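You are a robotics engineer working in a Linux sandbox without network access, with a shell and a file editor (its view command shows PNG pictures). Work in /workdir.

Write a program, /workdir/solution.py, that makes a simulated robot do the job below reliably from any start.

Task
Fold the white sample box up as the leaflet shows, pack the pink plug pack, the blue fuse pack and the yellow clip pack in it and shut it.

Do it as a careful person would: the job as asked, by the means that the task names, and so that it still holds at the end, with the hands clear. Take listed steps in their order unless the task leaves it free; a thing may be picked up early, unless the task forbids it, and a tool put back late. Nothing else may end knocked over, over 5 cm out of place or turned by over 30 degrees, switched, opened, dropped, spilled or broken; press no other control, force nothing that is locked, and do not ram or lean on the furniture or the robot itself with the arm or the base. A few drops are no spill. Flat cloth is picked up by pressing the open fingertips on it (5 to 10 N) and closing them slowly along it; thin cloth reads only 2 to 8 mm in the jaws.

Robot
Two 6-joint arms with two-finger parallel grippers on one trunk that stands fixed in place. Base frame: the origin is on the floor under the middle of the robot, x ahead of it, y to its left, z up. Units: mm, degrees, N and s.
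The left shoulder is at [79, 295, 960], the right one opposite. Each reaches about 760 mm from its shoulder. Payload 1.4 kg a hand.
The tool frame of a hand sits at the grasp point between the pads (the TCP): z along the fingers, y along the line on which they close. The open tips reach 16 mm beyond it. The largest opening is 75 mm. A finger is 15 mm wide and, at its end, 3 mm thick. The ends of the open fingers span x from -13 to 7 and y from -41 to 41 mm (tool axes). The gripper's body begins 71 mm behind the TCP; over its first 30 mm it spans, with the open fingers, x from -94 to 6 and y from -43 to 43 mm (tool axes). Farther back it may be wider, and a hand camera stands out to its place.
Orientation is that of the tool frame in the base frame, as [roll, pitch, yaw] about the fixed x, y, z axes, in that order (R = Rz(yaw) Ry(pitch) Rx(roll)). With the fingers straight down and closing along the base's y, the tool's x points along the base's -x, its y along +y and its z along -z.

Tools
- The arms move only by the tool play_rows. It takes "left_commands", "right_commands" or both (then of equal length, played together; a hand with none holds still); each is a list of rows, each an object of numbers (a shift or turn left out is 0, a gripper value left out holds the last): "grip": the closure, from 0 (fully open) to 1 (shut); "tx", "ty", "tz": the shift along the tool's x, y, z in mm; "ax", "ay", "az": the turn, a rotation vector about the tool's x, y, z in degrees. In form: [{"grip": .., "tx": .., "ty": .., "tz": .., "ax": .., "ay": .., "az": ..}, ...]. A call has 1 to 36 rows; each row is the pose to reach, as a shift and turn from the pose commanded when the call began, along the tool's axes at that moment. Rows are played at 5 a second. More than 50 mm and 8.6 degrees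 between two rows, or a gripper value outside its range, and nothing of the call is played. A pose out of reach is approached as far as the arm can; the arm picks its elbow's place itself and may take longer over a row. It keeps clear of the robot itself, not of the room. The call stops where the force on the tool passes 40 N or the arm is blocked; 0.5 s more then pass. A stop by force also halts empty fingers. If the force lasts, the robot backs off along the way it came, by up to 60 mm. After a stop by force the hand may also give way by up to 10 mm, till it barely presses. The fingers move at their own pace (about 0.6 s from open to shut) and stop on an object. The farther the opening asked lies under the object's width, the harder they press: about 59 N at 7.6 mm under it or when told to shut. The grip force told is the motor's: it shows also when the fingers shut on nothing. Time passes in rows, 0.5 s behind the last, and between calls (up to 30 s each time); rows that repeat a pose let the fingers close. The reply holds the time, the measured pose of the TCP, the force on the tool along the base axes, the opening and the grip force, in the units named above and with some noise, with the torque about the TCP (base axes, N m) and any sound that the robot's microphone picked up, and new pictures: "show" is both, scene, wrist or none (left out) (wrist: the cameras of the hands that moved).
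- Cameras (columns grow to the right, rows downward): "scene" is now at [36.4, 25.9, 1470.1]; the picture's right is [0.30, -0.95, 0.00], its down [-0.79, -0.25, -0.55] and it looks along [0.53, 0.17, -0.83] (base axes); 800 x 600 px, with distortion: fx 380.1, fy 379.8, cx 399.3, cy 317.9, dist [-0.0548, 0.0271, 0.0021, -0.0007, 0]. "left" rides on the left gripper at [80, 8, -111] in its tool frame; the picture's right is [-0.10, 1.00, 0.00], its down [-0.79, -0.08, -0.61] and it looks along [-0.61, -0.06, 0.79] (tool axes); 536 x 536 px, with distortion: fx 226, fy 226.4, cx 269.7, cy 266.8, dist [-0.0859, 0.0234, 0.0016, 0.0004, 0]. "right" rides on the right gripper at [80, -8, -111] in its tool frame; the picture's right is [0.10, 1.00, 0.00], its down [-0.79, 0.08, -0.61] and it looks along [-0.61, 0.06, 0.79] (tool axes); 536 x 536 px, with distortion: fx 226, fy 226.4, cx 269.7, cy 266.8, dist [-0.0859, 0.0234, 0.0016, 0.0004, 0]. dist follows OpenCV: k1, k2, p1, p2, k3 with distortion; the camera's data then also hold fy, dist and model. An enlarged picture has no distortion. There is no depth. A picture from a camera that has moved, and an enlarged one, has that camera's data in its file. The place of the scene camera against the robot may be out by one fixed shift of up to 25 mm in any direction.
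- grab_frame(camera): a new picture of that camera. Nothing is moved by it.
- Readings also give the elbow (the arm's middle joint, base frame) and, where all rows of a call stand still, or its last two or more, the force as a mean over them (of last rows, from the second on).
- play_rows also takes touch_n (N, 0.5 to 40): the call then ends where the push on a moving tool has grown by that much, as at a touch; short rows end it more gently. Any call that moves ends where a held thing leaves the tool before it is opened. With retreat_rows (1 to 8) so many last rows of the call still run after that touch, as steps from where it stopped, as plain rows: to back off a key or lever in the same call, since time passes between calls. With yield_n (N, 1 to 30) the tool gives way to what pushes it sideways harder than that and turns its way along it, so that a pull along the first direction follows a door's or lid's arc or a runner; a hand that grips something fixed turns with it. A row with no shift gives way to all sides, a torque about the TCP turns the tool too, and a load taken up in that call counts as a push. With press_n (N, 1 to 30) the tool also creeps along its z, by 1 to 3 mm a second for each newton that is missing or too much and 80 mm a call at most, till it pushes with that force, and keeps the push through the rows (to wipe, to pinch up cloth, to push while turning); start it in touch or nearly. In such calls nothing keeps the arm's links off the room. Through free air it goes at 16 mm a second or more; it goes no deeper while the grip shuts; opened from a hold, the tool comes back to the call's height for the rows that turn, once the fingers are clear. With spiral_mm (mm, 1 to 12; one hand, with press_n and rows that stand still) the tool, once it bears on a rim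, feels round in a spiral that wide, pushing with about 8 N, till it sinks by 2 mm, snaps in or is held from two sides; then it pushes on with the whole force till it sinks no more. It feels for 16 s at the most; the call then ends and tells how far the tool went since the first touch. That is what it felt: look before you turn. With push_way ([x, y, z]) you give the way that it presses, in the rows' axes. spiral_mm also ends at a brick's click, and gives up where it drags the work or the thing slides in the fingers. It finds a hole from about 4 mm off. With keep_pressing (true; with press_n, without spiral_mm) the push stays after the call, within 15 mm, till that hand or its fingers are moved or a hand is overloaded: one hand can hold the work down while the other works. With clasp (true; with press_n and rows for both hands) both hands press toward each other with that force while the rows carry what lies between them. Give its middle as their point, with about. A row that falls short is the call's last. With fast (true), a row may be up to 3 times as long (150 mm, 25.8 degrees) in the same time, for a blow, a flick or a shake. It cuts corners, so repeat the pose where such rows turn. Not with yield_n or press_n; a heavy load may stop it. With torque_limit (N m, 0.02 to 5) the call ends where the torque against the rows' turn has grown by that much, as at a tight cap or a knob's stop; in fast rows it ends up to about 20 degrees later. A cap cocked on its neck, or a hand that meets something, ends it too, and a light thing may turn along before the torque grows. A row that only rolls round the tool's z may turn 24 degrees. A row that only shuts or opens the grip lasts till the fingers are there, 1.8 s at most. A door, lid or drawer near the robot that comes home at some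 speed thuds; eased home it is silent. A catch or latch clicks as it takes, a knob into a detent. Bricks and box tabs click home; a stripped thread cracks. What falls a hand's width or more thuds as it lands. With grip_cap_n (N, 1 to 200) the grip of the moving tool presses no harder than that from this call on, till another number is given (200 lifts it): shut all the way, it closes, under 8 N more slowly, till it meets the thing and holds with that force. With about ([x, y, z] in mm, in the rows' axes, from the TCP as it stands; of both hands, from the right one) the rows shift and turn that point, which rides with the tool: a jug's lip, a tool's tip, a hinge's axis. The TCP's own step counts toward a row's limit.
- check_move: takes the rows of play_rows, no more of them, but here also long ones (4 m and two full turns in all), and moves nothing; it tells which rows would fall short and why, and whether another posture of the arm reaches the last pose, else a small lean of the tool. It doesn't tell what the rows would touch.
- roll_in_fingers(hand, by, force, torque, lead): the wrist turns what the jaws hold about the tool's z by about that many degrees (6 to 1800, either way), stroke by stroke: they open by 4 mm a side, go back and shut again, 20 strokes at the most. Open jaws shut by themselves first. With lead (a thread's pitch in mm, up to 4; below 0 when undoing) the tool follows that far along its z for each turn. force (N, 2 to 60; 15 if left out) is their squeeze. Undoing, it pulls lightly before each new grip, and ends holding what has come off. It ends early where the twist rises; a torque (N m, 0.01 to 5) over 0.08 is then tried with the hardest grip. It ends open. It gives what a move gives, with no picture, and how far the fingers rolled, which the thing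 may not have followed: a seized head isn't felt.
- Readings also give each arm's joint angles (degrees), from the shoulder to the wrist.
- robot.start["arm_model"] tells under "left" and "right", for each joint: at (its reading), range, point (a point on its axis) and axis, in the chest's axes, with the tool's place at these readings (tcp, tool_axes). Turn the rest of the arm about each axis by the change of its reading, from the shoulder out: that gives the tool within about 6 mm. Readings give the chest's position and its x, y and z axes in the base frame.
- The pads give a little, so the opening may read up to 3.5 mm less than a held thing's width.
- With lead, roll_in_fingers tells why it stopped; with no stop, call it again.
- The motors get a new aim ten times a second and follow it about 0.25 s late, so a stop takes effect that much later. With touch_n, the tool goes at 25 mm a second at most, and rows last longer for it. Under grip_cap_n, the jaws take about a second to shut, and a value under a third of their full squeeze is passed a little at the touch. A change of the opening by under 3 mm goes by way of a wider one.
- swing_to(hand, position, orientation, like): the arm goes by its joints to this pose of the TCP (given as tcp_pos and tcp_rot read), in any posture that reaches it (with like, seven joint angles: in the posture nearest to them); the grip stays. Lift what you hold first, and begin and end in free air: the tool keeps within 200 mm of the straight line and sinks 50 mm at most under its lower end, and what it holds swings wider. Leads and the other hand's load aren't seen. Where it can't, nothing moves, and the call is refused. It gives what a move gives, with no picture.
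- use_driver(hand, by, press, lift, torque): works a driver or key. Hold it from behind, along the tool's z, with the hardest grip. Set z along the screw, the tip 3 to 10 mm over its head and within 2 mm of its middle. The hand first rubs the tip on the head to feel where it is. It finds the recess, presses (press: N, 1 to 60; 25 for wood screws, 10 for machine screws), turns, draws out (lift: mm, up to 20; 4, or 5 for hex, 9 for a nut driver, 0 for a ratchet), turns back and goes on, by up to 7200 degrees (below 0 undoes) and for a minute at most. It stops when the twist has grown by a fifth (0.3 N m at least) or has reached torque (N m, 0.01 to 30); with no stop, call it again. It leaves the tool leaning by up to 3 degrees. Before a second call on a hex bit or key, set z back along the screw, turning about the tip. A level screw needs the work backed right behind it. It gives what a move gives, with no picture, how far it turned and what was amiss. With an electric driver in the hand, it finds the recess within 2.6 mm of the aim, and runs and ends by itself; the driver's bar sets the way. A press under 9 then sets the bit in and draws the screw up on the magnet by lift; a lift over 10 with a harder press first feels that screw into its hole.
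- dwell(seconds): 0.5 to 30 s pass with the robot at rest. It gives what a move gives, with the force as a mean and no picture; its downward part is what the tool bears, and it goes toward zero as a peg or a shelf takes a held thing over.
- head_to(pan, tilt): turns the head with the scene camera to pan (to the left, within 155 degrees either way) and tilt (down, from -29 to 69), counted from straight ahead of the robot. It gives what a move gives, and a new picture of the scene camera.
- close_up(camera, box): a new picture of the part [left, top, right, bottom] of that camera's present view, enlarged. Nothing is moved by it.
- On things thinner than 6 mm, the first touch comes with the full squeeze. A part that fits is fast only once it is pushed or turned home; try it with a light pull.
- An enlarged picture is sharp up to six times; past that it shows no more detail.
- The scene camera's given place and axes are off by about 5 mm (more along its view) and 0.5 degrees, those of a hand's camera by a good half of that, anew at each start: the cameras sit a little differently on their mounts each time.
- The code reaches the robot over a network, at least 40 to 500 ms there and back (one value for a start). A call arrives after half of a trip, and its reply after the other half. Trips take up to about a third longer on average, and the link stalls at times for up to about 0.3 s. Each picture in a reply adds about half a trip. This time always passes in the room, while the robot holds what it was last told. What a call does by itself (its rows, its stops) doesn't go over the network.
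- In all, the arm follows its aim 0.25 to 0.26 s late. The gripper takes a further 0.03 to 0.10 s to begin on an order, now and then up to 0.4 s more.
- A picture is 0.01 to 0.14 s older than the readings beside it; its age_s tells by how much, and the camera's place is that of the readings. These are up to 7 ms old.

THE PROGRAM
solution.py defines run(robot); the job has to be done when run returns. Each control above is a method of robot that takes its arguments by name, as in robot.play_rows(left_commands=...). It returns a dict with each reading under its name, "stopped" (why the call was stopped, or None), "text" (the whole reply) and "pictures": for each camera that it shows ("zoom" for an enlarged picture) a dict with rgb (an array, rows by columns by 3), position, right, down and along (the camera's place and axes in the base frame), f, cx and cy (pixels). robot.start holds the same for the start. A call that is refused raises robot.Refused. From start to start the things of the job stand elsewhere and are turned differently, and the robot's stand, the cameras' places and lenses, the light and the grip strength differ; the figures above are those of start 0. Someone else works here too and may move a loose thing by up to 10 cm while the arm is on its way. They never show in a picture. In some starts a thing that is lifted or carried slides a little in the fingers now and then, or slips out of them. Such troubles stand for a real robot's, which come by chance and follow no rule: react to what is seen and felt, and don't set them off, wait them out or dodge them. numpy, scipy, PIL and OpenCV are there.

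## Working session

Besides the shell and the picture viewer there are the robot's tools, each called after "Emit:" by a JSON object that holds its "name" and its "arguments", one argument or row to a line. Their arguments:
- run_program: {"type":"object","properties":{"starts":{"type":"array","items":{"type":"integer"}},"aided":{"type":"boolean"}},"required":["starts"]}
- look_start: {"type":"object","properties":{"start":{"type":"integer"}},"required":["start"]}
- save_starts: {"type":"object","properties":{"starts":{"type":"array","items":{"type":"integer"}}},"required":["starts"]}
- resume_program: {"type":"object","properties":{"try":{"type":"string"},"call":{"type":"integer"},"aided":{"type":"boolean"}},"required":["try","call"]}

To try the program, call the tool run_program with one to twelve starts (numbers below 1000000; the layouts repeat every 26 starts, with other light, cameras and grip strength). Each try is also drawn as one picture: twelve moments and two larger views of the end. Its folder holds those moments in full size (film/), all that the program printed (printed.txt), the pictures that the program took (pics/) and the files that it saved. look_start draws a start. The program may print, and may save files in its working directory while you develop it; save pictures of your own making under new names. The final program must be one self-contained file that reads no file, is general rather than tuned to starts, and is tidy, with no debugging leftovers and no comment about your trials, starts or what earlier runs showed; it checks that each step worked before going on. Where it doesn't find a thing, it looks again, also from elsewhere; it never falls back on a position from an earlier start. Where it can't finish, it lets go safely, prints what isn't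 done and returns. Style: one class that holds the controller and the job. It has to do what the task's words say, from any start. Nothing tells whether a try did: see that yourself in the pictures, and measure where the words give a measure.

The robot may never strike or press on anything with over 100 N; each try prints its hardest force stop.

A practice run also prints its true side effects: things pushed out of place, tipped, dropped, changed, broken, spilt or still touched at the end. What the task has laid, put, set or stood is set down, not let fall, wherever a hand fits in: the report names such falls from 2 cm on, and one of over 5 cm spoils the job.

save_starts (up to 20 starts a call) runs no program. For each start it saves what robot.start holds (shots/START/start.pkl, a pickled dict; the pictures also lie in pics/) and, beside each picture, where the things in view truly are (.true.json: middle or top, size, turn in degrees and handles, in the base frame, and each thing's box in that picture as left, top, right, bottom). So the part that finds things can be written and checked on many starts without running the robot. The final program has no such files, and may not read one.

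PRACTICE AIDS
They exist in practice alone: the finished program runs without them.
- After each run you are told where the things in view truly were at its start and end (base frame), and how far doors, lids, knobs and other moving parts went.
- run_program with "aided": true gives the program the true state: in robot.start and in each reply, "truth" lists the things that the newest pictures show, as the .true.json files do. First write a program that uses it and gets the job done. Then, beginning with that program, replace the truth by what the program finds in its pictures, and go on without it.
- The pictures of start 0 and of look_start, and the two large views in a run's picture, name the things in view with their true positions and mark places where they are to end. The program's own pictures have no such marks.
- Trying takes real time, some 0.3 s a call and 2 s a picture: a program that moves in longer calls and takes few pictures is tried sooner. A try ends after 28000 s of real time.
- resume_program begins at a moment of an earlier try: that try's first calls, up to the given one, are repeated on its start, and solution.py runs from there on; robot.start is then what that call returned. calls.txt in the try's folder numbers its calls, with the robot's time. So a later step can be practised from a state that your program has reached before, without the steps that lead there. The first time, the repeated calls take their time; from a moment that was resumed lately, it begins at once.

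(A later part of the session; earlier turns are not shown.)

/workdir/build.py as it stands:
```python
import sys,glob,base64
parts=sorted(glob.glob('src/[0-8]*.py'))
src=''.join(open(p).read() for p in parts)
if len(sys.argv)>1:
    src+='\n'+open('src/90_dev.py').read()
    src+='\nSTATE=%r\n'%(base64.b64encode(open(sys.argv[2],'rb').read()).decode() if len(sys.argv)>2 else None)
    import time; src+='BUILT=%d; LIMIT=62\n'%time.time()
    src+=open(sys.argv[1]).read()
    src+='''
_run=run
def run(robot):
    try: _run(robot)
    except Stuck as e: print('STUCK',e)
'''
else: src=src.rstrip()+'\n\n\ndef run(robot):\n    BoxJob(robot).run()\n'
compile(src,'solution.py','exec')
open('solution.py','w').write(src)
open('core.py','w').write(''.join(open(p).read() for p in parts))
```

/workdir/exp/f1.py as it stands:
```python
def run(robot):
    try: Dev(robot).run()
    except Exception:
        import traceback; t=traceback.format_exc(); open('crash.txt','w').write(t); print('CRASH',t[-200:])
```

```bash
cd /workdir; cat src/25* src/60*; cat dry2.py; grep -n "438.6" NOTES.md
```

```text
    # ---------------------------------------------------------------- seeing the box as it is folded

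    @staticmethod
    @cache
    def slab(name):
        """The planes that bound a panel, and which of them are white: all but the cut edges."""
        planes = np.insert(borders(PANELS[name][3]), 2, 0, 1)
        creases = [(*p[1], 0, 1) for n, p in PANELS.items() if name in (n, p[0])]
        white = abs(planes @ np.transpose(creases)).min(1) < 0.1
        return np.vstack([planes, (0, 0, 1, -CARD), (0, 0, -1, 0)]), np.r_[white, True, True]

    def shade(self, eye, points, frames):
        """What the rays from an eye through some points meet first: cut edge, background, steep or level face."""
        rays, nearest, shades = points - eye, np.full(len(points), np.inf), np.full(len(points), BACKGROUND)
        for name, frame in frames.items():
            planes, white = self.slab(name)
            planes = planes @ inv(frame)
            rate = planes[:, :3] @ rays.T + 1e-9
            far = -(planes @ [*eye, 1])[:, None] / rate
            enter = np.where(rate < 0, far, -np.inf)
            hit = enter.max(0) < np.minimum(np.where(rate > 0, far, np.inf).min(0), nearest)
            kinds = np.where(white, np.where(planes[:, 2] > 0.75, LEVEL, STEEP), CUT)
            nearest[hit], shades[hit] = enter.max(0)[hit], kinds[enter[:, hit].argmax(0)]
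        return shades

    def box_edges(self, view, span, angles=None, names=PANELS):
        """Pairs of points some pixels to the light and to the dark side of the edges in view, and which surely show."""
        picture, camera = view
        eye, pairs = apply(inv(self.box), camera[:3, 3]), []
        frames = {n: self.panel_pose(n, angles) for n in PANELS}
        for name, height in product(names, (0, CARD)):
            points, normals = self.rim_points(tuple(PANELS[name][3]), 2.5 + span / 2)
            points, along = apply(frames[name], points + [0, 0, height]), np.cross([0, 0, 1], normals) @ frames[name][:3, :3].T
            across = unit(np.cross(along, points - eye)) * norm(points - eye, axis=1)[:, None] * span / picture["f"]
            pairs.append(np.stack([points + across, points - across], 1))
        pairs = np.vstack(pairs)
        pixels = self.project(picture, camera, apply(self.box, pairs[:, 0]))
        seen = ((pixels > 0) & (pixels < picture["rgb"].shape[1::-1])).all(1) & ~self.behind_own_hand(picture, pixels)
        pairs = pairs[seen]
        close = 0.52 * pairs + 0.48 * pairs[:, ::-1]
        shades = self.shade(eye, np.reshape([pairs, close], (-1, 3)), frames).reshape(2, -1, 2)
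        pairs, (light, dark) = np.vstack([pairs, pairs[:, ::-1]]), np.hstack([shades, shades[..., ::-1]]).T
        edge = (light.min(1) >= STEEP) & (dark.max(1) <= BACKGROUND)
        return pairs[edge], (light - dark).min(1)[edge] > 1, light.min(1)[edge] == STEEP

    @staticmethod
    def balanced(picture):
        """A picture's colours, with the white card at 1."""
        rgb = np.asarray(picture["rgb"], np.float32)
        return rgb / rgb[rgb.min(2) >= np.percentile(rgb.min(2), 94)].mean(0)

    def agreement(self, view, span, pairs, shaded=False):
        """From -1 to 1, how clearly a picture is light at the first and dark at the second point of each pair.

        Where the card may lie in shade, a change of tint will do as well.
        """
        picture, camera = view
        if span not in picture:
            colours = self.balanced(picture)
            grey = np.maximum(1.8 * colours.min(2) - 0.8 * colours.max(2), 0)
            grey, red, blue = (cv2.GaussianBlur(c, (0, 0), 0.2 + span / 3) for c in (grey, colours[..., 0], colours[..., 2]))
            picture[span] = np.log(grey + 0.3) / 0.4, np.log((red + 0.1) / (blue + 0.1)) / 0.25
        pixels = self.project(picture, inv(self.box) @ camera, pairs)
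        lighter = self.sample(picture[span][0], pixels) @ [1, -1]
        if np.any(shaded):
            lighter = np.where(shaded, np.maximum(lighter, abs(self.sample(picture[span][1], pixels) @ [1, -1])), lighter)
        return np.tanh(lighter)

    def fit_box(self, view, reach, names=PANELS, spans=(8, 4, 2, 1.5, 1.5)):
        """The shift of the box on the table, within some reach, that suits a picture best, and how well it suits."""
        best, step = np.zeros(3), min(reach, 6.0)
        for span in spans:
            pairs, sure, _ = self.box_edges(view, span, names=names)
            pairs = pairs[sure][::1 + int(reach / 40)]
            if len(pairs) < 10:
                return pose(), 0.0
            places = step * np.arange(-int(reach / step), int(reach / step) + 1)
            tries = best + [[(x, y, a) for x, y in product(places, places)] for a in places[abs(places) < 100]]
            shifts = pose(tries * [1, 1, 0], turn("z", 0.4 * tries[..., 2]))
            scores = np.array([self.agreement(view, span, moved_by(s[:, None], pairs)).mean(1) for s in shifts])
            k = np.unravel_index((scores - 0.015 * np.log1p(norm(tries, axis=-1))).argmax(), scores.shape)
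            best, reach, step = tries[k], step, step / 2.2
        return shifts[k], scores[k]

    def evidence(self, views, span, angles=None, names=PANELS):
        """How much some pictures speak for each point on the edges of some panels, and how much of an edge it stands for."""
        parts = []
        for view in views:
            pairs, sure, steep = self.box_edges(view, span, angles, names)
            pixels, seen = self.project(*view, apply(self.box, pairs)), self.agreement(view, span, pairs, steep) - 0.3
            marks = np.c_[pixels.mean(1), 8 * unit(pixels[:, 0] - pixels[:, 1])]
            crowd = np.maximum(1 - cdist(marks, marks) / 10, 0).sum(1)
            parts.append([np.where(seen > 0, seen, np.maximum(seen, -0.4) * np.where(sure, 2.2, 0.5)), 1 / crowd])
        return np.hstack(parts)

    def fit_angles(self, views, span, choices):
        """Set some panels to those of some angles that suit some pictures best."""
        def merit(angles):
            return np.dot(*self.evidence(views, span, angles)) - 0.02 * sum(abs(a - self.angle[n]) for n, a in angles.items())

        self.angle.update(max((dict(zip(choices, angles)) for angles in product(*choices.values())), key=merit))

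    @staticmethod
    def rides_on(name, panels):
        return name is not None and (name in panels or BoxJob.rides_on(PANELS[name][0], panels))

    def spot_box(self, camera, names, reach=24):
        """How well the box is seen within some reach of its place, how far it seems shifted, and that enlarged view.

        The named panels stand as they stood; the view has room for the others to have swung open.
        """
        flat = {n: 0 for n in PANELS if n not in names}
        points = np.vstack([self.box_points(a) for a in ({}, flat, {n: 90 * (PANELS[n][0] in names) for n in flat})])
        view = self.enlarge(np.vstack([apply(self.box, points) + c * (reach, reach, 0) for c in CORNERS]), camera)
        fits = [self.fit_box(view, reach, names)]
        if flat and fits[0][1] < 0.66:
            fits.append(self.fit_box(view, reach))
        shift, score = max(fits, key=lambda fit: fit[1])
        return score, shift, view

    def find_box(self, names):
        """Find the box by some of its panels: at its place, else around it, else from elsewhere; a close view of it."""
        for camera in ("scene", "left"):
            score, shift, view = self.spot_box(camera, names)
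            if score < 0.66:
                wider, far_shift, _ = self.spot_box(camera, names, 132)
                if wider > max(score, 0.4) and apart(shift, far_shift) > 8:
                    self.box = self.box @ far_shift
                    score, shift, view = self.spot_box(camera, names)
            if score > 0.4:
                self.box = self.box @ shift
                return view
        raise Stuck("the box was lost from sight")

    def read_angles(self, views, panel, *carrier):
        """See how far a panel is folded, and maybe one that it rides on: first one by one, and if in doubt together."""
        def refine(name, reach):
            self.fit_angles(views, 2.5, {name: np.arange(-6, 127, 3) if reach is None else self.angle[name] + np.r_[-reach:reach + 1:3]})
            self.fit_angles(views, 1.5, {name: self.angle[name] + np.linspace(-3, 3, 9)})

        for name, reach in [(n, 21) for n in carrier] + [(panel, None)] + [(n, 6) for c in carrier for n in (c, panel)]:
            refine(name, reach)
        if carrier and self.clearness(views, [panel, *carrier]) < 0.25:
            self.fit_angles(views, 3, {n: np.arange(0, 105, 4) for n in (panel, *carrier)})
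            for name in (*carrier, panel):
                refine(name, 3)

    def clearness(self, views, panels):
        """How clearly some pictures show the edges of some panels, and of those that ride on them."""
        names = [n for n in PANELS if self.rides_on(n, panels)]
        seen, lengths = self.evidence(views, 2.5, names=names)
        return seen @ lengths / (lengths.sum() + 3)

    def look(self, *panels):
        """Park the hands, and see where the box is and, from two sides, how far some of its panels are folded.

        The other raised panels may have crept a little, so they are read anew as well.
        """
        self.clear_hands()
        steady = [n for n in PANELS if not self.rides_on(n, panels)]
        views = [self.find_box(steady)]
        if panels:
            score, shift, (picture, camera) = self.spot_box("left", steady)
            views += [(picture, self.box @ inv(self.box @ shift) @ camera)] * int(score > 0.5)
            self.read_angles(views, *panels)
            self.clear = self.clearness(views, panels)
            for name in steady:
                if self.angle[name] > 30:
                    self.fit_angles(views, 2, {name: self.angle[name] + np.r_[-8:9:2]})

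    def approach(self, hand, goal, opening):
        """Travel to a pose at the box, and make sure that nobody has moved the box meanwhile."""
        self.travel(hand, goal, opening)
        shift, score = self.fit_box(self.hand_view(hand), 3, spans=(3, 2, 1.5))
        if score < 0.5 or apart(goal, shift @ goal) > 6:
            before = self.box
            self.look()
            if apart(before, self.box) > 3:
                raise Astray("the box has moved")
            self.travel(hand, goal, opening)

    def attempt(self, act, panels):
        """Act as far as it goes, and look at some panels."""
        try:
            act()
        except (Astray, self.robot.Refused) as why:
            print("Broke an attempt off:", why)
        self.look(*panels)

    def repeat(self, act, panels, done, tries, failure):
        """Make attempts till a step is done."""
        setbacks = 0
        for _ in range(tries):
            if done():
                return
            self.setbacks, before = setbacks, dict(self.angle)
            self.attempt(act, panels)
            setbacks += not panels or self.angle[panels[0]] < before[panels[0]] + 6
        if failure and not done():
            raise Stuck(failure)

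    def whims(self, count):
        """Numbers to add to the merits of some plans, so that another plan is chosen after a setback."""
        return np.random.default_rng(self.setbacks).uniform(0, 5 * self.setbacks, count)

    # ---------------------------------------------------------------- the packs

    def patches(self, picture, mixes):
        """The outlines of the patches of a colour in a picture, drawn more and less strictly."""
        strength = (cv2.GaussianBlur(self.balanced(picture), (0, 0), 1.0) @ np.transpose(mixes)).min(2)
        for least in (0.11, 0.18, 0.28):
            mask = cv2.morphologyEx((strength > least).astype(np.uint8), cv2.MORPH_CLOSE, np.ones((3, 3)))
            mask = cv2.morphologyEx(mask, cv2.MORPH_OPEN, np.ones((5, 5)))
            yield from (cv2.convexHull(o)[:, 0] for o in cv2.findContours(mask, cv2.RETR_LIST, cv2.CHAIN_APPROX_SIMPLE)[0])

    def fit_pack(self, view, outline, size):
        """By how much a pack of some size misses an outline at best, and its place then.

        The lower part of the pack may be hidden by a wall of the box.
        """
        picture, camera = view
        ways = turn("z", np.arange(0, 360, 10))[:, :2, 0].T
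        ray = camera[:3, :3] @ [*((outline.min(0) + outline.max(0)) / 2 - (picture["cx"], picture["cy"])), picture["f"]]
        middle = camera[:3, 3] + ray * (size[2] / 2 - camera[2, 3]) / ray[2]
        height = size[2] / 2 + CARD * (outside(PANELS["floor"][3], apply(inv(self.box), middle)) < 0)
        scale = (middle - camera[:3, 3]) @ camera[:3, 2] / picture["f"]
        if not 600 < cv2.contourArea(outline) * scale * abs(scale) < 5000:
            return np.inf, None

        def misfit(guess):
            x, y, yaw, hidden = guess
            corners = np.maximum(CORNERS * size / 2, (-99, -99, min(abs(hidden), size[2]) - size[2] / 2))
            pixels = self.project(picture, camera, corners @ turn("z", yaw).T + (x, y, height))
            return np.r_[((pixels @ ways).max(0) - (outline @ ways).max(0)) * scale, 0.3 * hidden]

        fit = min((least_squares(misfit, [*middle[:2], yaw, 2], max_nfev=25) for yaw in (10, 70, 130)), key=lambda f: f.cost)
        return np.sqrt((fit.fun ** 2).mean()), pose([*fit.x[:2], height], turn("z", fit.x[2]))

    def spot_pack(self, view, name, within=np.inf, most_miss=2.4):
        """Find a pack in a view, lying flat or on edge within some way of its last place; False if it isn't there."""
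        (length, width, depth), mixes = PACKS[name]
        last, fits = self.packs.get(name, [pose()])[0], []
        for outline in self.patches(view[0], mixes):
            for doubt, size in ((0, (length, width, depth)), (0.7, (length, depth, width))):
                miss, place = self.fit_pack(view, outline, np.array(size))
                doubt += miss < np.inf and 0.02 * max(-place[1, 3] - CROWDED_BEYOND - 15, 0)
                if miss + doubt < most_miss and norm((place - last)[:2, 3]) < within:
                    around = pose(rotation=turn("z", 180 * (place[:3, 0] @ last[:3, 0] < 0)))
                    fits.append((miss + doubt, place @ around, np.array(size)))
        if fits:
            self.packs[name] = min(fits, key=lambda f: f[0])[1:]
        return bool(fits)

    def find_packs(self, names):
        """Look for some packs where they were last or before the box, then all around it, then from elsewhere."""
        around = [(x, y, 0) for x in (-230, 230) for y in (-450, 260)]
        likely = np.vstack([apply(self.packs[n][0], CORNERS * (50, 50, 10)) if n in self.packs else
                            [(x, y, 0) for x in (-200, 200) for y in (-380, -120)] for n in names])
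        for most_miss in (2.4, 4.5):
            for points, camera in ((likely, "scene"), (around, "scene"), (likely, "left"), (around, "left")):
                view = self.enlarge(points, camera)
                names = [n for n in names if not self.spot_pack(view, n, most_miss=most_miss)]
                if not names:
                    return
        if set(names) - self.set_down:
            raise Stuck("the %s was not found" % names[0])

    def stowed(self, name):
        place, size = self.packs[name]
        return outside(STOWAGE, apply(inv(self.box) @ place, CORNERS * size / 2)).max() < 0

    def grasp_room(self, hand, name, tools, width):
        """How much room a hand has around a pack, at some poses and over them."""
        bulk = self.bulk(hand, tools, width + 12)
        others = self.pack_gap(bulk[0], [n for n in PACKS if n != name]) - bulk[1]
        _, y, z = np.moveaxis(apply(self.box, bulk[0]), -1, 0)
        crowd = np.max([y + CROWDED_BEYOND, z - CROWD_HEIGHT, 48 - norm(bulk[0][..., :2] - tools[:, None, :2, 3], axis=-1)], 0)
        return np.min([self.hand_room(hand, tools, width), self.hand_room(hand, pose([0, 0, 55]) @ tools, width),
                       (crowd - bulk[1]).min(-1) + 4, 2 * others.min(-1) + 4, 2 * self.card_gap(bulk, self.raised())], 0)

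    def plan_carry(self, name, start, goals):
        """The best way to bring a pack from a place to one of some others: its merit, hand, grasp, width and goal."""
        size = self.packs[name][1]
        spin, lean, tilt = (a.ravel() for a in np.meshgrid((0, 180, 90, 270), range(-24, 43, 6), (0, -7, 7)))
        rotations, widths = turn("z", spin) @ turn("x", tilt) @ turn("y", -lean) @ DOWN, np.where(spin % 180, size[0], size[1])
        lowest = (rotations[:, 2] @ [(7, -6), (0, 0), (7, 7)]).min(1)
        grasps = placed(np.outer(4 - size[2] / 2 - lowest + 0.4 * abs(tilt), (0, 0, 1)), rotations, (-2, 0, TIP - 7))
        costs = 0.08 * abs(lean) + 0.5 * abs(tilt) + 0.3 * (widths - size[1])
        plans, goals = [], np.concatenate([goals, goals @ pose(rotation=turn("z", 180))])
        for hand in HANDS:
            picks = self.grasp_room(hand, name, start @ grasps, size[1])
            picks[spin % 180 > 0] = self.grasp_room(hand, name, start @ grasps[spin % 180 > 0], size[0])
            for k in np.argsort(costs - np.minimum(picks, 14)):
                if not plans or min(picks[k], 14) - costs[k] > plans[-1][0]:
                    merits = np.minimum(self.grasp_room(hand, name, goals @ grasps[k], widths[k]), min(picks[k], 14)) - costs[k]
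                    if not plans or merits.max() > plans[-1][0]:
                        plans.append((merits.max(), hand, grasps[k], widths[k], goals[merits.argmax()]))
        return plans[-1]

    def berth(self, name, mirror):
        x, y, yaw = BERTHS[name]
        return pose([x * mirror[0], y * mirror[1], CARD + self.packs[name][1][2] / 2], turn("z", yaw))[None]

    def stowing_trouble(self, mirror):
        """How hard it would be to bring the packs to their berths, mirrored so."""
        packs, trouble = dict(self.packs), 0
        for name in PACKS:
            merit, *_, goal = self.plan_carry(name, inv(self.box) @ packs[name][0], self.berth(name, mirror))
            self.packs[name], trouble = (self.box @ goal, packs[name][1]), trouble + np.exp(-merit / 6)
        self.packs = packs
        return trouble

    def plan_stow(self, name, mirror):
        """The way to carry a pack to its berth or, if no hand can, to a free spot before the box."""
        (place, size), berth = self.packs[name], self.berth(name, mirror)
        start, others = inv(self.box) @ place, [n for n in PACKS if n != name]
        plans = [self.plan_carry(name, start, berth)]
        for x, y, yaw in product((-70, 0, 70), (-125, -160), range(0, 180, 30)) if plans[0][0] < -7 else ():
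            spot = pose([x, y, size[2] / 2], turn("z", yaw))
            if outside(self.ground, apply(self.box, spot[:3, 3])) < -15 and self.pack_gap(spot[:3, 3], others) > 42:
                merit, *plan = self.plan_carry(name, start, spot[None])
                plans.append((min(merit, self.plan_carry(name, spot, berth)[0]) - 3, *plan))
        return max(plans, key=lambda p: p[0])[1:]

    def take_pack(self, name, hand, grasp, width):
        """Look at a pack from close by, and grip it."""
        def tool(back):
            return inv(self.box) @ self.packs[name][0] @ grasp @ pose([0, 0, -back])

        size = self.packs[name][1]
        self.travel(hand, tool(55), FULL_OPENING, 4)
        if not (self.spot_pack(self.hand_view(hand), name, 14) or self.setbacks) or any(size != self.packs[name][1]):
            raise Astray("the %s is not where it was" % name)
        inside = outside(PANELS["floor"][3], tool(0)[:3, 3]) < 0
        self.push(hand, [tool(55), tool(24)], 15.0, min(width + (11 if inside else 18), FULL_OPENING))
        self.settle(hand, 1.5)
        self.set_down.discard(name)
        self.push(hand, [tool(0)], 8.0)
        self.push(hand, [], opening=0, rest=5, grip_cap_n=25)
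        if not -6 < self.reading[hand + "_gripper_width"] - width < 4:
            raise Astray("the %s was missed" % name)

    @staticmethod
    def lifted(places):
        """Places of a pack as it is carried: low over the table, and just over the box's walls."""
        heights = np.interp(outside(PANELS["floor"][3], places[..., :3, 3]), (55, 85), (56, 28))
        return pose(np.multiply.outer(heights, (0, 0, 1))) @ places

    def convey(self, hand, grasp, start, goal):
        """Carry a pack from one place to above another, turning it the way that the wrist allows."""
        shares, yaw = np.linspace(0, 1, 13), to_step(inv(start) @ goal)[5]
        middles = start[:3, 3] + np.outer(shares, (goal - start)[:3, 3])
        ways = [self.lifted(pose(middles, turn("z", shares * a) @ start[:3, :3])) @ grasp
                for a in (yaw, yaw - np.copysign(360, yaw))]
        self.push(hand, max(ways, key=lambda w: self.reach_room(hand, w).min()), 20.0)

    def put_down(self, hand, grasp, width, goal):
        """Lower a pack till it bears, and let go of it."""
        for place in (self.lifted(goal), pose([0, 0, 24]) @ goal):
            self.push(hand, [place @ grasp], 12.0)
            self.settle(hand, 2)
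        self.push(hand, [pose([0, 0, 6]) @ goal @ grasp, self.pushing(hand, goal @ grasp, [0, 0, -2])], 7.0)
        if self.reading[hand + "_gripper_width"] < width - 8:
            raise Astray("a pack has slipped out of the hand")
        tool = inv(self.box) @ self.where(hand)
        self.push(hand, [tool], rest=1)
        self.push(hand, [tool] * 4 + [pose([0, 0, 55]) @ tool], 14.0, min(width + 9, FULL_OPENING))

    def carry(self, name, hand, grasp, width, goal):
        """Bring a pack to a goal; if the box isn't where it was by then, bring it back."""
        self.take_pack(name, hand, grasp, width)
        start = inv(self.box) @ self.packs[name][0]
        try:
            self.convey(hand, grasp, start, goal)
            shift, score = self.fit_box(self.hand_view(hand), 6, spans=(4, 3, 2, 1.5))
            if score < 0.35 and not self.setbacks:
                self.convey(hand, grasp, goal, start)
                goal = start
            elif score > 0.5 and apart(goal, shift @ goal) > 4:
                self.box = self.box @ shift
            self.put_down(hand, grasp, width, goal)
        except (Astray, self.robot.Refused):
            if self.reading[hand + "_gripper_width"] > self.opening[hand] + 8:
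                self.move(hand, [pose([0, 0, 4 - self.tip(hand)[2]]) @ inv(self.box) @ self.where(hand)], 8.0)
            raise
        self.packs[name] = self.box @ goal, self.packs[name][1]
        self.set_down.add(name)

    def stow(self, name, mirror):
        def done():
            self.find_packs([n for n in PACKS if n == name or not self.stowed(n)])
            return name in self.set_down and self.stowed(name)

        self.repeat(lambda: self.carry(name, *self.plan_stow(name, mirror)), [], done, 6, None)
        if not self.stowed(name):
            raise Stuck("the %s could not be packed" % name)

    def pack_box(self):
        self.make_room("lid")
        self.find_packs(list(PACKS))
        mirror = min(product((1, -1), repeat=2), key=self.stowing_trouble)
        for name in PACKS:
            self.stow(name, mirror)

# planning dry run from the calibrated state of each layout
import os,sys,pickle,base64,numpy as np,time,glob,io,contextlib,traceback
sys.path.insert(0,'/workdir')
src=open('/workdir/dry.py').read().split('S.DRY=True')[0]; exec(src)
S.DRY=True; S.LIMIT=9999
def first_state(s):
    d=[d for d in sorted(glob.glob(f'/workdir/runs/07[23]_start{s}'))][-1]; g=open(d+'/looks.pkl','rb'); o=None
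    while True:
        l=pickle.load(g)
        if l['panels']: break
        o=l
    f=sorted(glob.glob(d+'/pics/*_scene.png'),key=lambda f:int(f.split('/')[-1].split('_')[0]))
    f=[p for p in f if int(p.split('/')[-1].split('_')[0])>0][0]
    return o['state'],cv2.imread(f)[...,::-1]
class Plan(Dev):
    out=[]
    def read_angles(s,views,n,*o):
        a=s.angle
        if s.did!=n: return
        s.did=None
        if 'side' in n: a[n]=33 if a[n]<20 else 66 if a[n]<50 else 78
        elif ' ear' in n: a[n]=88; a[o[0]]=66
        elif 'wing' in n: a[n]=40 if a[n]<20 else 90
        elif n=='flap': a[n]=58
        elif n=='rim' and a[n]<5: a[n]=12
    did=None
    def pinch(s,p,*a): super().pinch(p,*a); s.did=p
    def sweep_ear(s,p): super().sweep_ear(p); s.did=p
    def roll_front(s): super().roll_front(); s.clicks=2
    def right_side(s,p):
        s.press_ears([p.replace('side','back ear')],8); s.angle[p]=80; s.clear_hands()
    def slide_box(s,shift):
        super().slide_box(shift); s.out.append('SLIDE%s'%to_step(shift)[[0,1,5]].round().astype(int).tolist())
    def make_room(s,*st):
        r=s.step_room(st[0],pose()[None])[0]; s.out.append('%s%.0f'%(short(st[0]),r)); super().make_room(*st)
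        if r<=0: s.out.append('>%.0f'%s.step_room(st[0],pose()[None])[0])
    def plan_pinch(s,*a):
        top,way=super().plan_pinch(*a)
        if top<26: s.out.append('(%s top%d %s)'%(short(a[0]),top,way and way[0][0]+str(way[3])))
        return top,way
    def plan_stow(s,name,mirror):
        p=super().plan_stow(name,mirror); s.out.append('%s%.0f%s'%(name[0],s.plan_carry(name,inv(s.box)@s.packs[name][0],p[-1][None])[0],p[0][0])); return p
    def straddle_way(s,*a):
        w=super().straddle_way(*a); s.out.append('tilt%d'%w[3]); return w
def one(k):
    global STATE
    st,im=first_state(k); STATE=base64.b64encode(st).decode(); os.makedirs(f'/tmp/dry/{k}',exist_ok=True); os.chdir(f'/tmp/dry/{k}'); os.system('rm -f *')
    j=Plan(Mock(),STATE); j.out=[]; j.lens['scene']['rgb']=im; j.survey_table(); t=time.time(); o=io.StringIO()
    for h in HANDS: j.sag[h]*=0
    with contextlib.redirect_stdout(o):
        j.get_ready=lambda:None
        try: j.run()
        except Exception: print(traceback.format_exc()[-500:])
    P=j.table@j.box; out=[a for a,b in zip(j.out,[0]+j.out) if a!=b]
    return '%d: '%k+' '.join(out)+' || end %s edge%+.0f %.0fs sim%.0f '%(to_step(P)[[0,1,5]].round(),P[0,3]-apply(j.table,j.ground)[:,0].min(),time.time()-t,j.robot.r.t)+' / '.join(dict.fromkeys(o.getvalue().replace('The box is folded, packed and shut.','').split('\n')))[:300]
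if __name__=='__main__':
    from multiprocessing import Pool
    with Pool(2) as p:
        for r in p.imap(one,[int(a) for a in sys.argv[1:]] or range(13)): print(r,flush=True)
```

```bash
cd /workdir; python3 build.py exp/f1.py; OMP_NUM_THREADS=1 OPENBLAS_NUM_THREADS=1 timeout 560 python3 dry2.py 0 1 9 12 4 7; cat /tmp/vt6.out | tail -30
```

```text
0: NS43 (NS top22 l0) FS-11 SLIDE[-36, -105, 0] >20 FS20 FBE57 NBE51 FFE39 NFE37 rim46 front12 tilt8 front12 tilt8 NW52 FW39 flap172 lid-9 SLIDE[0, -30, 0] >20 p3l b-5l y3l tilt24 tilt-32 tilt24 tilt-32 || end [416. 100. -24.] edge+50 23s sim945 
1: NS14 FS-6 SLIDE[-24, 0, 0] >18 FS18 FBE48 NBE49 FFE-8 SLIDE[-24, 15, 0] >12 NFE43 rim40 front17 tilt28 front17 tilt28 NW53 FW54 flap114 lid10 p-1l b1l y2r tilt32 tilt-8 tilt32 tilt-8 || end [473.  93.   6.] edge+98 27s sim967 
9: NS54 FS18 FBE43 NBE54 FFE-71 SLIDE[-72, -30, 0] SLIDE[0, 15, -6] >7 NFE43 rim11 front14 tilt24 front14 tilt24 NW-37 SLIDE[0, 0, -12] >24 NW24 FW54 flap153 lid16 p6l b-6r y3r tilt32 tilt-8 tilt32 tilt-8 || end [479. 107.   8.] edge+69 33s sim964 
12: NS52 FS3 FBE41 NBE63 FFE7 NFE38 rim31 front-6 SLIDE[-12, -15, 12] >15 tilt32 front15 tilt32 NW73 FW74 flap155 lid2 p10l b2l y-4l tilt32 tilt-8 tilt32 tilt-8 || end [496. 128.  13.] edge+113 23s sim981 
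4: NS101 FS86 FBE56 NBE65 FFE-11 SLIDE[-36, 0, 0] >16 NFE42 rim22 front12 tilt32 front12 tilt32 NW25 FW125 flap147 lid-3 SLIDE[-12, -15, 0] >15 p7l b-0l y9l tilt32 tilt-8 tilt32 tilt-8 || end [422. 170.  16.] edge+83 25s sim940 
7: NS55 FS20 FBE41 NBE54 FFE29 NFE46 rim43 front22 tilt8 front22 tilt8 NW14 (NW top22 l0) FW11 flap132 lid85 p8l b-3r y9r tilt12 tilt-8 tilt12 tilt-8 || end [463.  39.  -5.] edge+137 18s sim932 
```

```bash
cd /workdir; ./b f1 - - 2>&1 | tail -5; grep -c . solution.py; tail -8 solution.py
```

```text
The box is folded, packed and shut.
dry ok 21s
1737
    try: Dev(robot).run()
    except Exception:
        import traceback; t=traceback.format_exc(); open('crash.txt','w').write(t); print('CRASH',t[-200:])

_run=run
def run(robot):
    try: _run(robot)
    except Stuck as e: print('STUCK',e)
```

Emit:
{"name": "run_program", "arguments": {
  "starts": [26,27,28,29,30,31,32,33,34,35,37,38],
  "aided": true
}}

```text
start 26: the program ran to its end; ended at 1957 s after 803 calls; force stops 0; side effects: none; picture: runs/075_start26/film.png
truly, at the start (base frame, mm): white sample box middle [509.0, 208.0, 751.0], turned -24.0 degrees; pink plug pack middle [416.0, -76.0, 759.0], turned 49.0 degrees; white sample box inside top [510.0, 209.0, 753.0], turned -24.0 degrees; blue fuse pack middle [567.0, -78.0, 759.0], turned 167.0 degrees; yellow clip pack middle [564.0, -9.0, 759.0], turned -68.0 degrees; blue trial plug middle [455.0, -165.0, 794.0], turned -90.0 degrees; red trial plug middle [455.0, -230.0, 794.0], turned -90.0 degrees; white sample box left front ear middle [389.0, 168.0, 751.0], turned to -0.0 degrees (shut 90.0, open 0.0); white sample box left side middle [424.0, 246.0, 751.0], turned to -0.0 degrees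 (shut 90.0, open 0.0); white sample box inner wall middle [455.0, 86.0, 751.0], turned to 0.0 degrees (shut 90.0, open 0.0); white sample box wall top middle [465.0, 109.0, 751.0], turned to -0.0 degrees (shut 90.0, open 0.0); white sample box front wall middle [475.0, 132.0, 751.0], turned to -0.0 degrees (shut 90.0, open 0.0); white twin adaptor middle [557.0, -200.0, 786.0], turned -90.0 degrees; white sample box left back ear middle [458.0, 321.0, 751.0], turned to 0.0 degrees (shut 90.0, open 0.0); orange pilot light middle [440.0, -390.0, 789.0], turned -90.0 degrees; white sample box back wall middle [543.0, 283.0, 751.0], turned to -0.0 degrees (shut 90.0, open 0.0)
truly, at the end (base frame, mm): white sample box middle [413.0, 108.0, 751.0], turned -20.0 degrees; pink plug pack middle [441.0, 127.0, 762.0], turned 159.0 degrees; white sample box inside top [414.0, 110.0, 753.0], turned -20.0 degrees; blue fuse pack middle [413.0, 85.0, 762.0], turned 160.0 degrees; yellow clip pack middle [378.0, 123.0, 762.0], turned -112.0 degrees; white sample box lid flap middle [471.0, 268.0, 878.0], turned to 54.8 degrees (shut 90.0, open 0.0); white sample box left lid wing middle [392.0, 247.0, 834.0], turned to 90.3 degrees (shut 90.0, open 0.0); white sample box lid middle [458.0, 233.0, 821.0], turned to 0.5 degrees (shut 90.0, open 0.0); orange pilot light middle [440.0, -390.0, 789.0], turned -90.0 degrees; white sample box left back ear middle [388.0, 179.0, 773.0], turned to 90.1 degrees (shut 90.0, open 0.0); white sample box right lid wing middle [518.0, 202.0, 834.0], turned to 90.1 degrees (shut 90.0, open 0.0); white sample box back wall middle [440.0, 181.0, 767.0], turned to 44.1 degrees (shut 90.0, open 0.0); white sample box left side middle [346.0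, 133.0, 773.0], turned to 89.0 degrees (shut 90.0, open 0.0); red trial plug middle [455.0, -230.0, 794.0], turned -90.0 degrees; pin fit test work board middle [510.0, -390.0, 765.0], turned -90.0 degrees; white sample box right back ear middle [477.0, 147.0, 772.0], turned to 90.1 degrees (shut 90.0, open 0.0)
truly, parts that move: white sample box left front ear turns from 90 (shut) to 0 (open) degrees: -0 at the start, -0 to 146.1 on the way, 89.5 at the end; white sample box left side turns from 90 (shut) to 0 (open) degrees: -0 at the start, -0 to 133.3 on the way, 89 at the end; white sample box inner wall turns from 90 (shut) to 0 (open) degrees: 0 at the start, 0 to 112.2 on the way, 92.7 at the end; white sample box wall top turns from 90 (shut) to 0 (open) degrees: -0 at the start, -0 to 89.6 on the way, 86.3 at the end; white sample box front wall turns from 90 (shut) to 0 (open) degrees: -0 at the start, -0 to 90.6 on the way, 89.3 at the end; white sample box left back ear turns from 90 (shut) to 0 (open) degrees: 0 at the start, -0.1 to 156.2 on the way, 90.1 at the end; white sample box back wall turns from 90 (shut) to 0 (open) degrees: -0 at the start, -0.5 to 90.6 on the way, 44.1 at the end; white sample box left lid wing turns from 90 (shut) to 0 (open) degrees: 0 at the start, 0 to 151.5 on the way, 90.3 at the end
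Broke an attempt off: the left hand was stopped
Broke an attempt off: the box has moved
Stopped: the box was lost from sight. Not done: shutting the box.

start 27: the program ran to its end; ended at 1523 s after 739 calls; force stops 0; side effects: none; picture: runs/075_start27/film.png
truly, at the start (base frame, mm): white sample box middle [523.0, 91.0, 751.0], turned 6.0 degrees; pink plug pack middle [409.0, -108.0, 759.0], turned -138.0 degrees; white sample box inside top [523.0, 93.0, 753.0], turned 6.0 degrees; blue fuse pack middle [497.0, -134.0, 759.0], turned -69.0 degrees; yellow clip pack middle [582.0, -147.0, 759.0], turned -74.0 degrees; white sample box left side middle [430.0, 82.0, 751.0], turned to 0.0 degrees (shut 90.0, open 0.0); white sample box left back ear middle [422.0, 164.0, 751.0], turned to 0.0 degrees (shut 90.0, open 0.0); white sample box left front ear middle [439.0, -3.0, 751.0], turned to -0.0 degrees (shut 90.0, open 0.0); white sample box left lid wing middle [423.0, 246.0, 752.0], turned to 0.0 degrees (shut 90.0, open 0.0); blue trial plug middle [455.0, -265.0, 794.0], turned -90.0 degrees; white sample box back wall middle [514.0, 174.0, 751.0], turned to 0.0 degrees (shut 90.0, open 0.0); white sample box front wall middle [532.0, 9.0, 751.0], turned to 0.0 degrees (shut 90.0, open 0.0); white sample box wall top middle [534.0, -16.0, 751.0], turned to -0.0 degrees (shut 90.0, open 0.0); white sample box lid middle [506.0, 252.0, 752.0], turned to 0.0 degrees (shut 90.0, open 0.0); red trial plug middle [455.0, -330.0, 794.0], turned -90.0 degrees; white sample box inner wall middle [537.0, -41.0, 751.0], turned to -0.0 degrees (shut 90.0, open 0.0)
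truly, at the end (base frame, mm): white sample box middle [454.0, 99.0, 751.0], turned 16.0 degrees; white sample box inside top [454.0, 101.0, 753.0], turned 16.0 degrees; orange pilot light middle [440.0, -490.0, 789.0], turned -90.0 degrees; red trial plug middle [455.0, -330.0, 794.0], turned -90.0 degrees; blue trial plug middle [455.0, -265.0, 794.0], turned -90.0 degrees; white sample box back wall middle [437.0, 159.0, 773.0], turned to 87.3 degrees (shut 90.0, open 0.0); white sample box left back ear middle [393.0, 142.0, 773.0], turned to 89.4 degrees (shut 90.0, open 0.0); pin fit test work board middle [510.0, -490.0, 765.0], turned -90.0 degrees; white sample box lid middle [452.0, 106.0, 791.0], turned to 96.0 degrees (shut 90.0, open 0.0); white sample box left lid wing middle [389.0, 86.0, 775.0], turned to 90.3 degrees (shut 90.0, open 0.0); pin fit tester middle [558.0, -490.0, 780.0], turned -90.0 degrees; white sample box left side middle [386.0, 80.0, 773.0], turned to 90.2 degrees (shut 90.0, open 0.0); white twin adaptor middle [557.0, -300.0, 786.0], turned -90.0 degrees; white sample box right side middle [523.0, 118.0, 773.0], turned to 89.8 degrees (shut 90.0, open 0.0); white sample box wall top middle [470.0, 43.0, 795.0], turned to 81.6 degrees (shut 90.0, open 0.0); white sample box lid flap middle [468.0, 51.0, 771.0], turned to 83.5 degrees (shut 90.0, open 0.0)
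truly, parts that move: white sample box left side turns from 90 (shut) to 0 (open) degrees: 0 at the start, 0 to 128.9 on the way, 90.2 at the end; white sample box left back ear turns from 90 (shut) to 0 (open) degrees: 0 at the start, 0 to 158.8 on the way, 89.4 at the end; white sample box left front ear turns from 90 (shut) to 0 (open) degrees: -0 at the start, -0 to 142.8 on the way, 89.6 at the end; white sample box left lid wing turns from 90 (shut) to 0 (open) degrees: 0 at the start, 0 to 153 on the way, 90.3 at the end; white sample box back wall turns from 90 (shut) to 0 (open) degrees: 0 at the start, -0.2 to 90.7 on the way, 87.3 at the end; white sample box front wall turns from 90 (shut) to 0 (open) degrees: 0 at the start, -0.1 to 90.7 on the way, 89.4 at the end; white sample box wall top turns from 90 (shut) to 0 (open) degrees: -0 at the start, -0 to 98.6 on the way, 81.6 at the end; white sample box lid turns from 90 (shut) to 0 (open) degrees: 0 at the start, -0.2 to 96.1 on the way, 96 at the end
Broke an attempt off: the left hand was stopped
Broke an attempt off: the left hand was stopped
The box is folded, packed and shut.

start 28: the program ran to its end; ended at 1802 s after 801 calls; force stops 1, the hardest at 40 N; side effects: none; picture: runs/075_start28/film.png
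truly, at the start (base frame, mm): white sample box middle [438.0, 37.0, 751.0], turned 9.0 degrees; pink plug pack middle [345.0, -156.0, 759.0], turned 70.0 degrees; white sample box inside top [438.0, 38.0, 753.0], turned 9.0 degrees; blue fuse pack middle [428.0, -179.0, 759.0], turned -174.0 degrees; yellow clip pack middle [502.0, -196.0, 759.0], turned -112.0 degrees; white sample box left side middle [346.0, 22.0, 751.0], turned to 0.0 degrees (shut 90.0, open 0.0); white sample box left back ear middle [333.0, 103.0, 751.0], turned to 0.0 degrees (shut 90.0, open 0.0); white sample box left front ear middle [360.0, -63.0, 751.0], turned to -0.0 degrees (shut 90.0, open 0.0); blue trial plug middle [405.0, -315.0, 794.0], turned -90.0 degrees; white sample box left lid wing middle [330.0, 185.0, 751.0], turned to 0.0 degrees (shut 90.0, open 0.0); white sample box back wall middle [425.0, 119.0, 751.0], turned to -0.0 degrees (shut 90.0, open 0.0); white sample box front wall middle [452.0, -46.0, 751.0], turned to -0.0 degrees (shut 90.0, open 0.0); white sample box wall top middle [456.0, -70.0, 751.0], turned to -0.0 degrees (shut 90.0, open 0.0); white sample box inner wall middle [460.0, -94.0, 751.0], turned to 0.0 degrees (shut 90.0, open 0.0); red trial plug middle [405.0, -380.0, 794.0], turned -90.0 degrees; white sample box lid middle [412.0, 196.0, 751.0], turned to -0.0 degrees (shut 90.0, open 0.0)
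truly, at the end (base frame, mm): white sample box middle [436.0, 25.0, 751.0], turned 17.0 degrees; white sample box inside top [435.0, 27.0, 753.0], turned 17.0 degrees; red trial plug middle [405.0, -380.0, 794.0], turned -90.0 degrees; orange pilot light middle [390.0, -540.0, 789.0], turned -90.0 degrees; blue trial plug middle [405.0, -315.0, 794.0], turned -90.0 degrees; pin fit test work board middle [460.0, -540.0, 765.0], turned -90.0 degrees; white twin adaptor middle [507.0, -350.0, 786.0], turned -90.0 degrees; pin fit tester middle [508.0, -540.0, 780.0], turned -90.0 degrees; white sample box back wall middle [418.0, 85.0, 773.0], turned to 87.3 degrees (shut 90.0, open 0.0); white sample box left back ear middle [374.0, 68.0, 772.0], turned to 89.4 degrees (shut 90.0, open 0.0)
truly, parts that move: white sample box left side turns from 90 (shut) to 0 (open) degrees: 0 at the start, 0 to 136.7 on the way, 91.3 at the end; white sample box left back ear turns from 90 (shut) to 0 (open) degrees: 0 at the start, -4.9 to 155.8 on the way, 89.4 at the end; white sample box left front ear turns from 90 (shut) to 0 (open) degrees: -0 at the start, -4.9 to 148.7 on the way, 89.6 at the end; white sample box left lid wing turns from 90 (shut) to 0 (open) degrees: 0 at the start, 0 to 151.1 on the way, 88.6 at the end; white sample box back wall turns from 90 (shut) to 0 (open) degrees: -0 at the start, -0.3 to 90.6 on the way, 87.3 at the end; white sample box front wall turns from 90 (shut) to 0 (open) degrees: -0 at the start, -0 to 90.6 on the way, 89.3 at the end; white sample box wall top turns from 90 (shut) to 0 (open) degrees: -0 at the start, -0 to 98.3 on the way, 90.2 at the end; white sample box inner wall turns from 90 (shut) to 0 (open) degrees: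 0 at the start, 0 to 110.2 on the way, 89 at the end
Broke an attempt off: the right hand was stopped
Broke an attempt off: the right hand was stopped
The box is folded, packed and shut.

start 29: the program ran to its end; ended at 1621 s after 881 calls; force stops 0; side effects: none; picture: runs/075_start29/film.png
truly, at the start (base frame, mm): white sample box middle [494.0, 110.0, 751.0], turned 20.0 degrees; pink plug pack middle [465.0, -152.0, 759.0], turned -113.0 degrees; white sample box inside top [493.0, 112.0, 753.0], turned 20.0 degrees; blue fuse pack middle [382.0, -93.0, 759.0], turned -161.0 degrees; yellow clip pack middle [562.0, -111.0, 759.0], turned -81.0 degrees; white sample box left back ear middle [378.0, 156.0, 751.0], turned to 0.0 degrees (shut 90.0, open 0.0); blue trial plug middle [455.0, -265.0, 794.0], turned -90.0 degrees; white sample box left side middle [406.0, 79.0, 751.0], turned to 0.0 degrees (shut 90.0, open 0.0); white sample box left lid wing middle [360.0, 236.0, 751.0], turned to 0.0 degrees (shut 90.0, open 0.0); red trial plug middle [455.0, -330.0, 794.0], turned -90.0 degrees; white sample box back wall middle [465.0, 189.0, 751.0], turned to -0.0 degrees (shut 90.0, open 0.0); white sample box left front ear middle [436.0, -2.0, 751.0], turned to -0.0 degrees (shut 90.0, open 0.0); white sample box lid middle [439.0, 262.0, 751.0], turned to -0.0 degrees (shut 90.0, open 0.0); white twin adaptor middle [557.0, -300.0, 786.0], turned -90.0 degrees; white sample box front wall middle [522.0, 32.0, 751.0], turned to -0.0 degrees (shut 90.0, open 0.0); white sample box lid flap middle [414.0, 331.0, 751.0], turned to 0.0 degrees (shut 90.0, open 0.0)
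truly, at the end (base frame, mm): white sample box middle [470.0, 117.0, 751.0], turned 25.0 degrees; white sample box inside top [469.0, 118.0, 753.0], turned 25.0 degrees; orange pilot light middle [440.0, -490.0, 789.0], turned -90.0 degrees; red trial plug middle [455.0, -330.0, 794.0], turned -90.0 degrees; blue trial plug middle [455.0, -265.0, 794.0], turned -90.0 degrees; white sample box back wall middle [444.0, 174.0, 773.0], turned to 87.3 degrees (shut 90.0, open 0.0); white sample box left back ear middle [403.0, 150.0, 773.0], turned to 89.4 degrees (shut 90.0, open 0.0); pin fit test work board middle [510.0, -490.0, 765.0], turned -90.0 degrees; white sample box lid middle [467.0, 123.0, 791.0], turned to 96.0 degrees (shut 90.0, open 0.0); white sample box left lid wing middle [407.0, 94.0, 775.0], turned to 91.4 degrees (shut 90.0, open 0.0); white sample box left side middle [405.0, 87.0, 773.0], turned to 90.1 degrees (shut 90.0, open 0.0); pin fit tester middle [558.0, -490.0, 780.0], turned -90.0 degrees; white sample box right side middle [535.0, 147.0, 773.0], turned to 90.1 degrees (shut 90.0, open 0.0); white twin adaptor middle [557.0, -300.0, 786.0], turned -90.0 degrees; white sample box wall top middle [494.0, 64.0, 795.0], turned to 80.9 degrees (shut 90.0, open 0.0); white sample box inner wall middle [493.0, 67.0, 774.0], turned to 98.1 degrees (shut 90.0, open 0.0)
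truly, parts that move: white sample box left back ear turns from 90 (shut) to 0 (open) degrees: 0 at the start, 0 to 155.1 on the way, 89.4 at the end; white sample box left side turns from 90 (shut) to 0 (open) degrees: 0 at the start, 0 to 128.3 on the way, 90.1 at the end; white sample box left lid wing turns from 90 (shut) to 0 (open) degrees: 0 at the start, 0 to 155.9 on the way, 91.4 at the end; white sample box back wall turns from 90 (shut) to 0 (open) degrees: -0 at the start, -0.7 to 90.6 on the way, 87.3 at the end; white sample box left front ear turns from 90 (shut) to 0 (open) degrees: -0 at the start, -0 to 148.3 on the way, 89.6 at the end; white sample box lid turns from 90 (shut) to 0 (open) degrees: -0 at the start, -0.2 to 96.1 on the way, 96 at the end; white sample box front wall turns from 90 (shut) to 0 (open) degrees: -0 at the start, -0.1 to 90.6 on the way, 89.4 at the end; white sample box lid flap turns from 90 (shut) to 0 (open) degrees: 0 at the start, 0 to 98.8 on the way, 83.4 at the end
Broke an attempt off: the left hand was stopped
Broke an attempt off: the left hand was stopped
The box is folded, packed and shut.

start 30: the program ran to its end; ended at 1308 s after 729 calls; force stops 1, the hardest at 40 N; side effects: none; picture: runs/075_start30/film.png
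truly, at the start (base frame, mm): white sample box middle [448.0, 196.0, 751.0], turned 16.0 degrees; pink plug pack middle [422.0, -119.0, 759.0], turned -90.0 degrees; white sample box inside top [447.0, 197.0, 753.0], turned 16.0 degrees; blue fuse pack middle [515.0, -10.0, 759.0], turned -71.0 degrees; yellow clip pack middle [415.0, -15.0, 759.0], turned -84.0 degrees; white sample box left back ear middle [336.0, 250.0, 751.0], turned to 0.0 degrees (shut 90.0, open 0.0); white sample box left side middle [358.0, 170.0, 751.0], turned to -0.0 degrees (shut 90.0, open 0.0); white sample box back wall middle [425.0, 276.0, 751.0], turned to -0.0 degrees (shut 90.0, open 0.0); white sample box left lid wing middle [323.0, 331.0, 751.0], turned to 0.0 degrees (shut 90.0, open 0.0); white sample box left front ear middle [381.0, 88.0, 751.0], turned to -0.0 degrees (shut 90.0, open 0.0); white sample box lid middle [404.0, 351.0, 751.0], turned to -0.0 degrees (shut 90.0, open 0.0); white sample box front wall middle [470.0, 115.0, 751.0], turned to -0.0 degrees (shut 90.0, open 0.0); white sample box wall top middle [477.0, 91.0, 751.0], turned to -0.0 degrees (shut 90.0, open 0.0); white sample box right back ear middle [515.0, 300.0, 751.0], turned to 0.0 degrees (shut 90.0, open 0.0); white sample box right side middle [537.0, 221.0, 751.0], turned to -0.0 degrees (shut 90.0, open 0.0); white sample box inner wall middle [484.0, 68.0, 751.0], turned to 0.0 degrees (shut 90.0, open 0.0)
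truly, at the end (base frame, mm): white sample box middle [413.0, 185.0, 751.0], turned 21.0 degrees; pink plug pack middle [422.0, -119.0, 759.0], turned -90.0 degrees; white sample box inside top [413.0, 187.0, 753.0], turned 21.0 degrees; blue fuse pack middle [515.0, -10.0, 759.0], turned -71.0 degrees; yellow clip pack middle [415.0, -15.0, 759.0], turned -84.0 degrees; white sample box lid flap middle [330.0, 404.0, 752.0], turned to -0.0 degrees (shut 90.0, open 0.0); white sample box lid middle [356.0, 336.0, 752.0], turned to -0.2 degrees (shut 90.0, open 0.0); orange pilot light middle [390.0, -440.0, 789.0], turned -90.0 degrees; white sample box left lid wing middle [278.0, 309.0, 752.0], turned to 0.0 degrees (shut 90.0, open 0.0); white sample box right lid wing middle [432.0, 367.0, 752.0], turned to 0.0 degrees (shut 90.0, open 0.0); white sample box left back ear middle [345.0, 220.0, 777.0], turned to 92.3 degrees (shut 90.0, open 0.0); white sample box back wall middle [384.0, 263.0, 752.0], turned to 0.2 degrees (shut 90.0, open 0.0); white sample box right back ear middle [443.0, 255.0, 778.0], turned to 96.5 degrees (shut 90.0, open 0.0); red trial plug middle [405.0, -280.0, 794.0], turned -90.0 degrees; white sample box left side middle [343.0, 158.0, 773.0], turned to 78.6 degrees (shut 90.0, open 0.0); pin fit test work board middle [460.0, -440.0, 765.0], turned -90.0 degrees
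truly, parts that move: white sample box left back ear turns from 90 (shut) to 0 (open) degrees: 0 at the start, 0 to 155.8 on the way, 92.3 at the end; white sample box left side turns from 90 (shut) to 0 (open) degrees: -0 at the start, -0 to 131.9 on the way, 78.6 at the end; white sample box back wall turns from 90 (shut) to 0 (open) degrees: -0 at the start, -0.1 to 2.5 on the way, 0.2 at the end; white sample box left lid wing turns from 90 (shut) to 0 (open) degrees: 0 at the start, 0 to 0 on the way, 0 at the end; white sample box left front ear turns from 90 (shut) to 0 (open) degrees: -0 at the start, -0 to 144.3 on the way, 85 at the end; white sample box lid turns from 90 (shut) to 0 (open) degrees: -0 at the start, -0.3 to 0.2 on the way, -0.2 at the end; white sample box front wall turns from 90 (shut) to 0 (open) degrees: -0 at the start, -0 to 90.6 on the way, 48.2 at the end; white sample box wall top turns from 90 (shut) to 0 (open) degrees: -0 at the start, -0 to 70.1 on the way, 39.6 at the end
Broke an attempt off: the left hand was stopped
Broke an attempt off: the left hand was stopped
FRONT FAILED
Stopped: the box's front wall would not lock. Not done: locking the front wall, folding the lid's wings and flap, packing, shutting the box.

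start 31: the program ran to its end; ended at 1226 s after 611 calls; force stops 0; side effects: none; picture: runs/075_start31/film.png
truly, at the start (base frame, mm): white sample box middle [423.0, 189.0, 751.0], turned 12.0 degrees; pink plug pack middle [380.0, -50.0, 759.0], turned -110.0 degrees; white sample box inside top [422.0, 190.0, 753.0], turned 12.0 degrees; blue fuse pack middle [460.0, -130.0, 759.0], turned 178.0 degrees; yellow clip pack middle [494.0, -60.0, 759.0], turned -109.0 degrees; orange pilot light middle [390.0, -440.0, 789.0], turned -90.0 degrees; red trial plug middle [405.0, -280.0, 794.0], turned -90.0 degrees; pin fit test work board middle [460.0, -440.0, 765.0], turned -90.0 degrees; white sample box left side middle [331.0, 170.0, 751.0], turned to -0.0 degrees (shut 90.0, open 0.0); white sample box left back ear middle [315.0, 251.0, 751.0], turned to 0.0 degrees (shut 90.0, open 0.0); white sample box left front ear middle [349.0, 86.0, 751.0], turned to -0.0 degrees (shut 90.0, open 0.0); pin fit tester middle [508.0, -440.0, 780.0], turned -90.0 degrees; blue trial plug middle [405.0, -215.0, 794.0], turned -90.0 degrees; white sample box back wall middle [406.0, 270.0, 751.0], turned to -0.0 degrees (shut 90.0, open 0.0); white sample box left lid wing middle [308.0, 332.0, 751.0], turned to 0.0 degrees (shut 90.0, open 0.0); white sample box front wall middle [439.0, 107.0, 751.0], turned to -0.0 degrees (shut 90.0, open 0.0)
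truly, at the end (base frame, mm): white sample box middle [383.0, 173.0, 751.0], turned 13.0 degrees; pink plug pack middle [349.0, 190.0, 762.0], turned -168.0 degrees; white sample box inside top [382.0, 175.0, 753.0], turned 13.0 degrees; blue fuse pack middle [361.0, 142.0, 762.0], turned -166.0 degrees; yellow clip pack middle [411.0, 185.0, 762.0], turned -75.0 degrees; white sample box lid flap middle [342.0, 344.0, 873.0], turned to 53.9 degrees (shut 90.0, open 0.0); white sample box lid middle [351.0, 305.0, 818.0], turned to 0.4 degrees (shut 90.0, open 0.0); white sample box left lid wing middle [288.0, 281.0, 832.0], turned to 89.1 degrees (shut 90.0, open 0.0); white sample box right lid wing middle [419.0, 312.0, 832.0], turned to 90.4 degrees (shut 90.0, open 0.0); orange pilot light middle [390.0, -440.0, 789.0], turned -90.0 degrees; white sample box back wall middle [365.0, 249.0, 766.0], turned to 41.9 degrees (shut 90.0, open 0.0); white sample box left back ear middle [324.0, 219.0, 772.0], turned to 90.0 degrees (shut 90.0, open 0.0); white sample box right back ear middle [416.0, 238.0, 773.0], turned to 96.3 degrees (shut 90.0, open 0.0); red trial plug middle [405.0, -280.0, 794.0], turned -90.0 degrees; pin fit test work board middle [460.0, -440.0, 765.0], turned -90.0 degrees; white sample box left side middle [314.0, 157.0, 773.0], turned to 91.7 degrees (shut 90.0, open 0.0)
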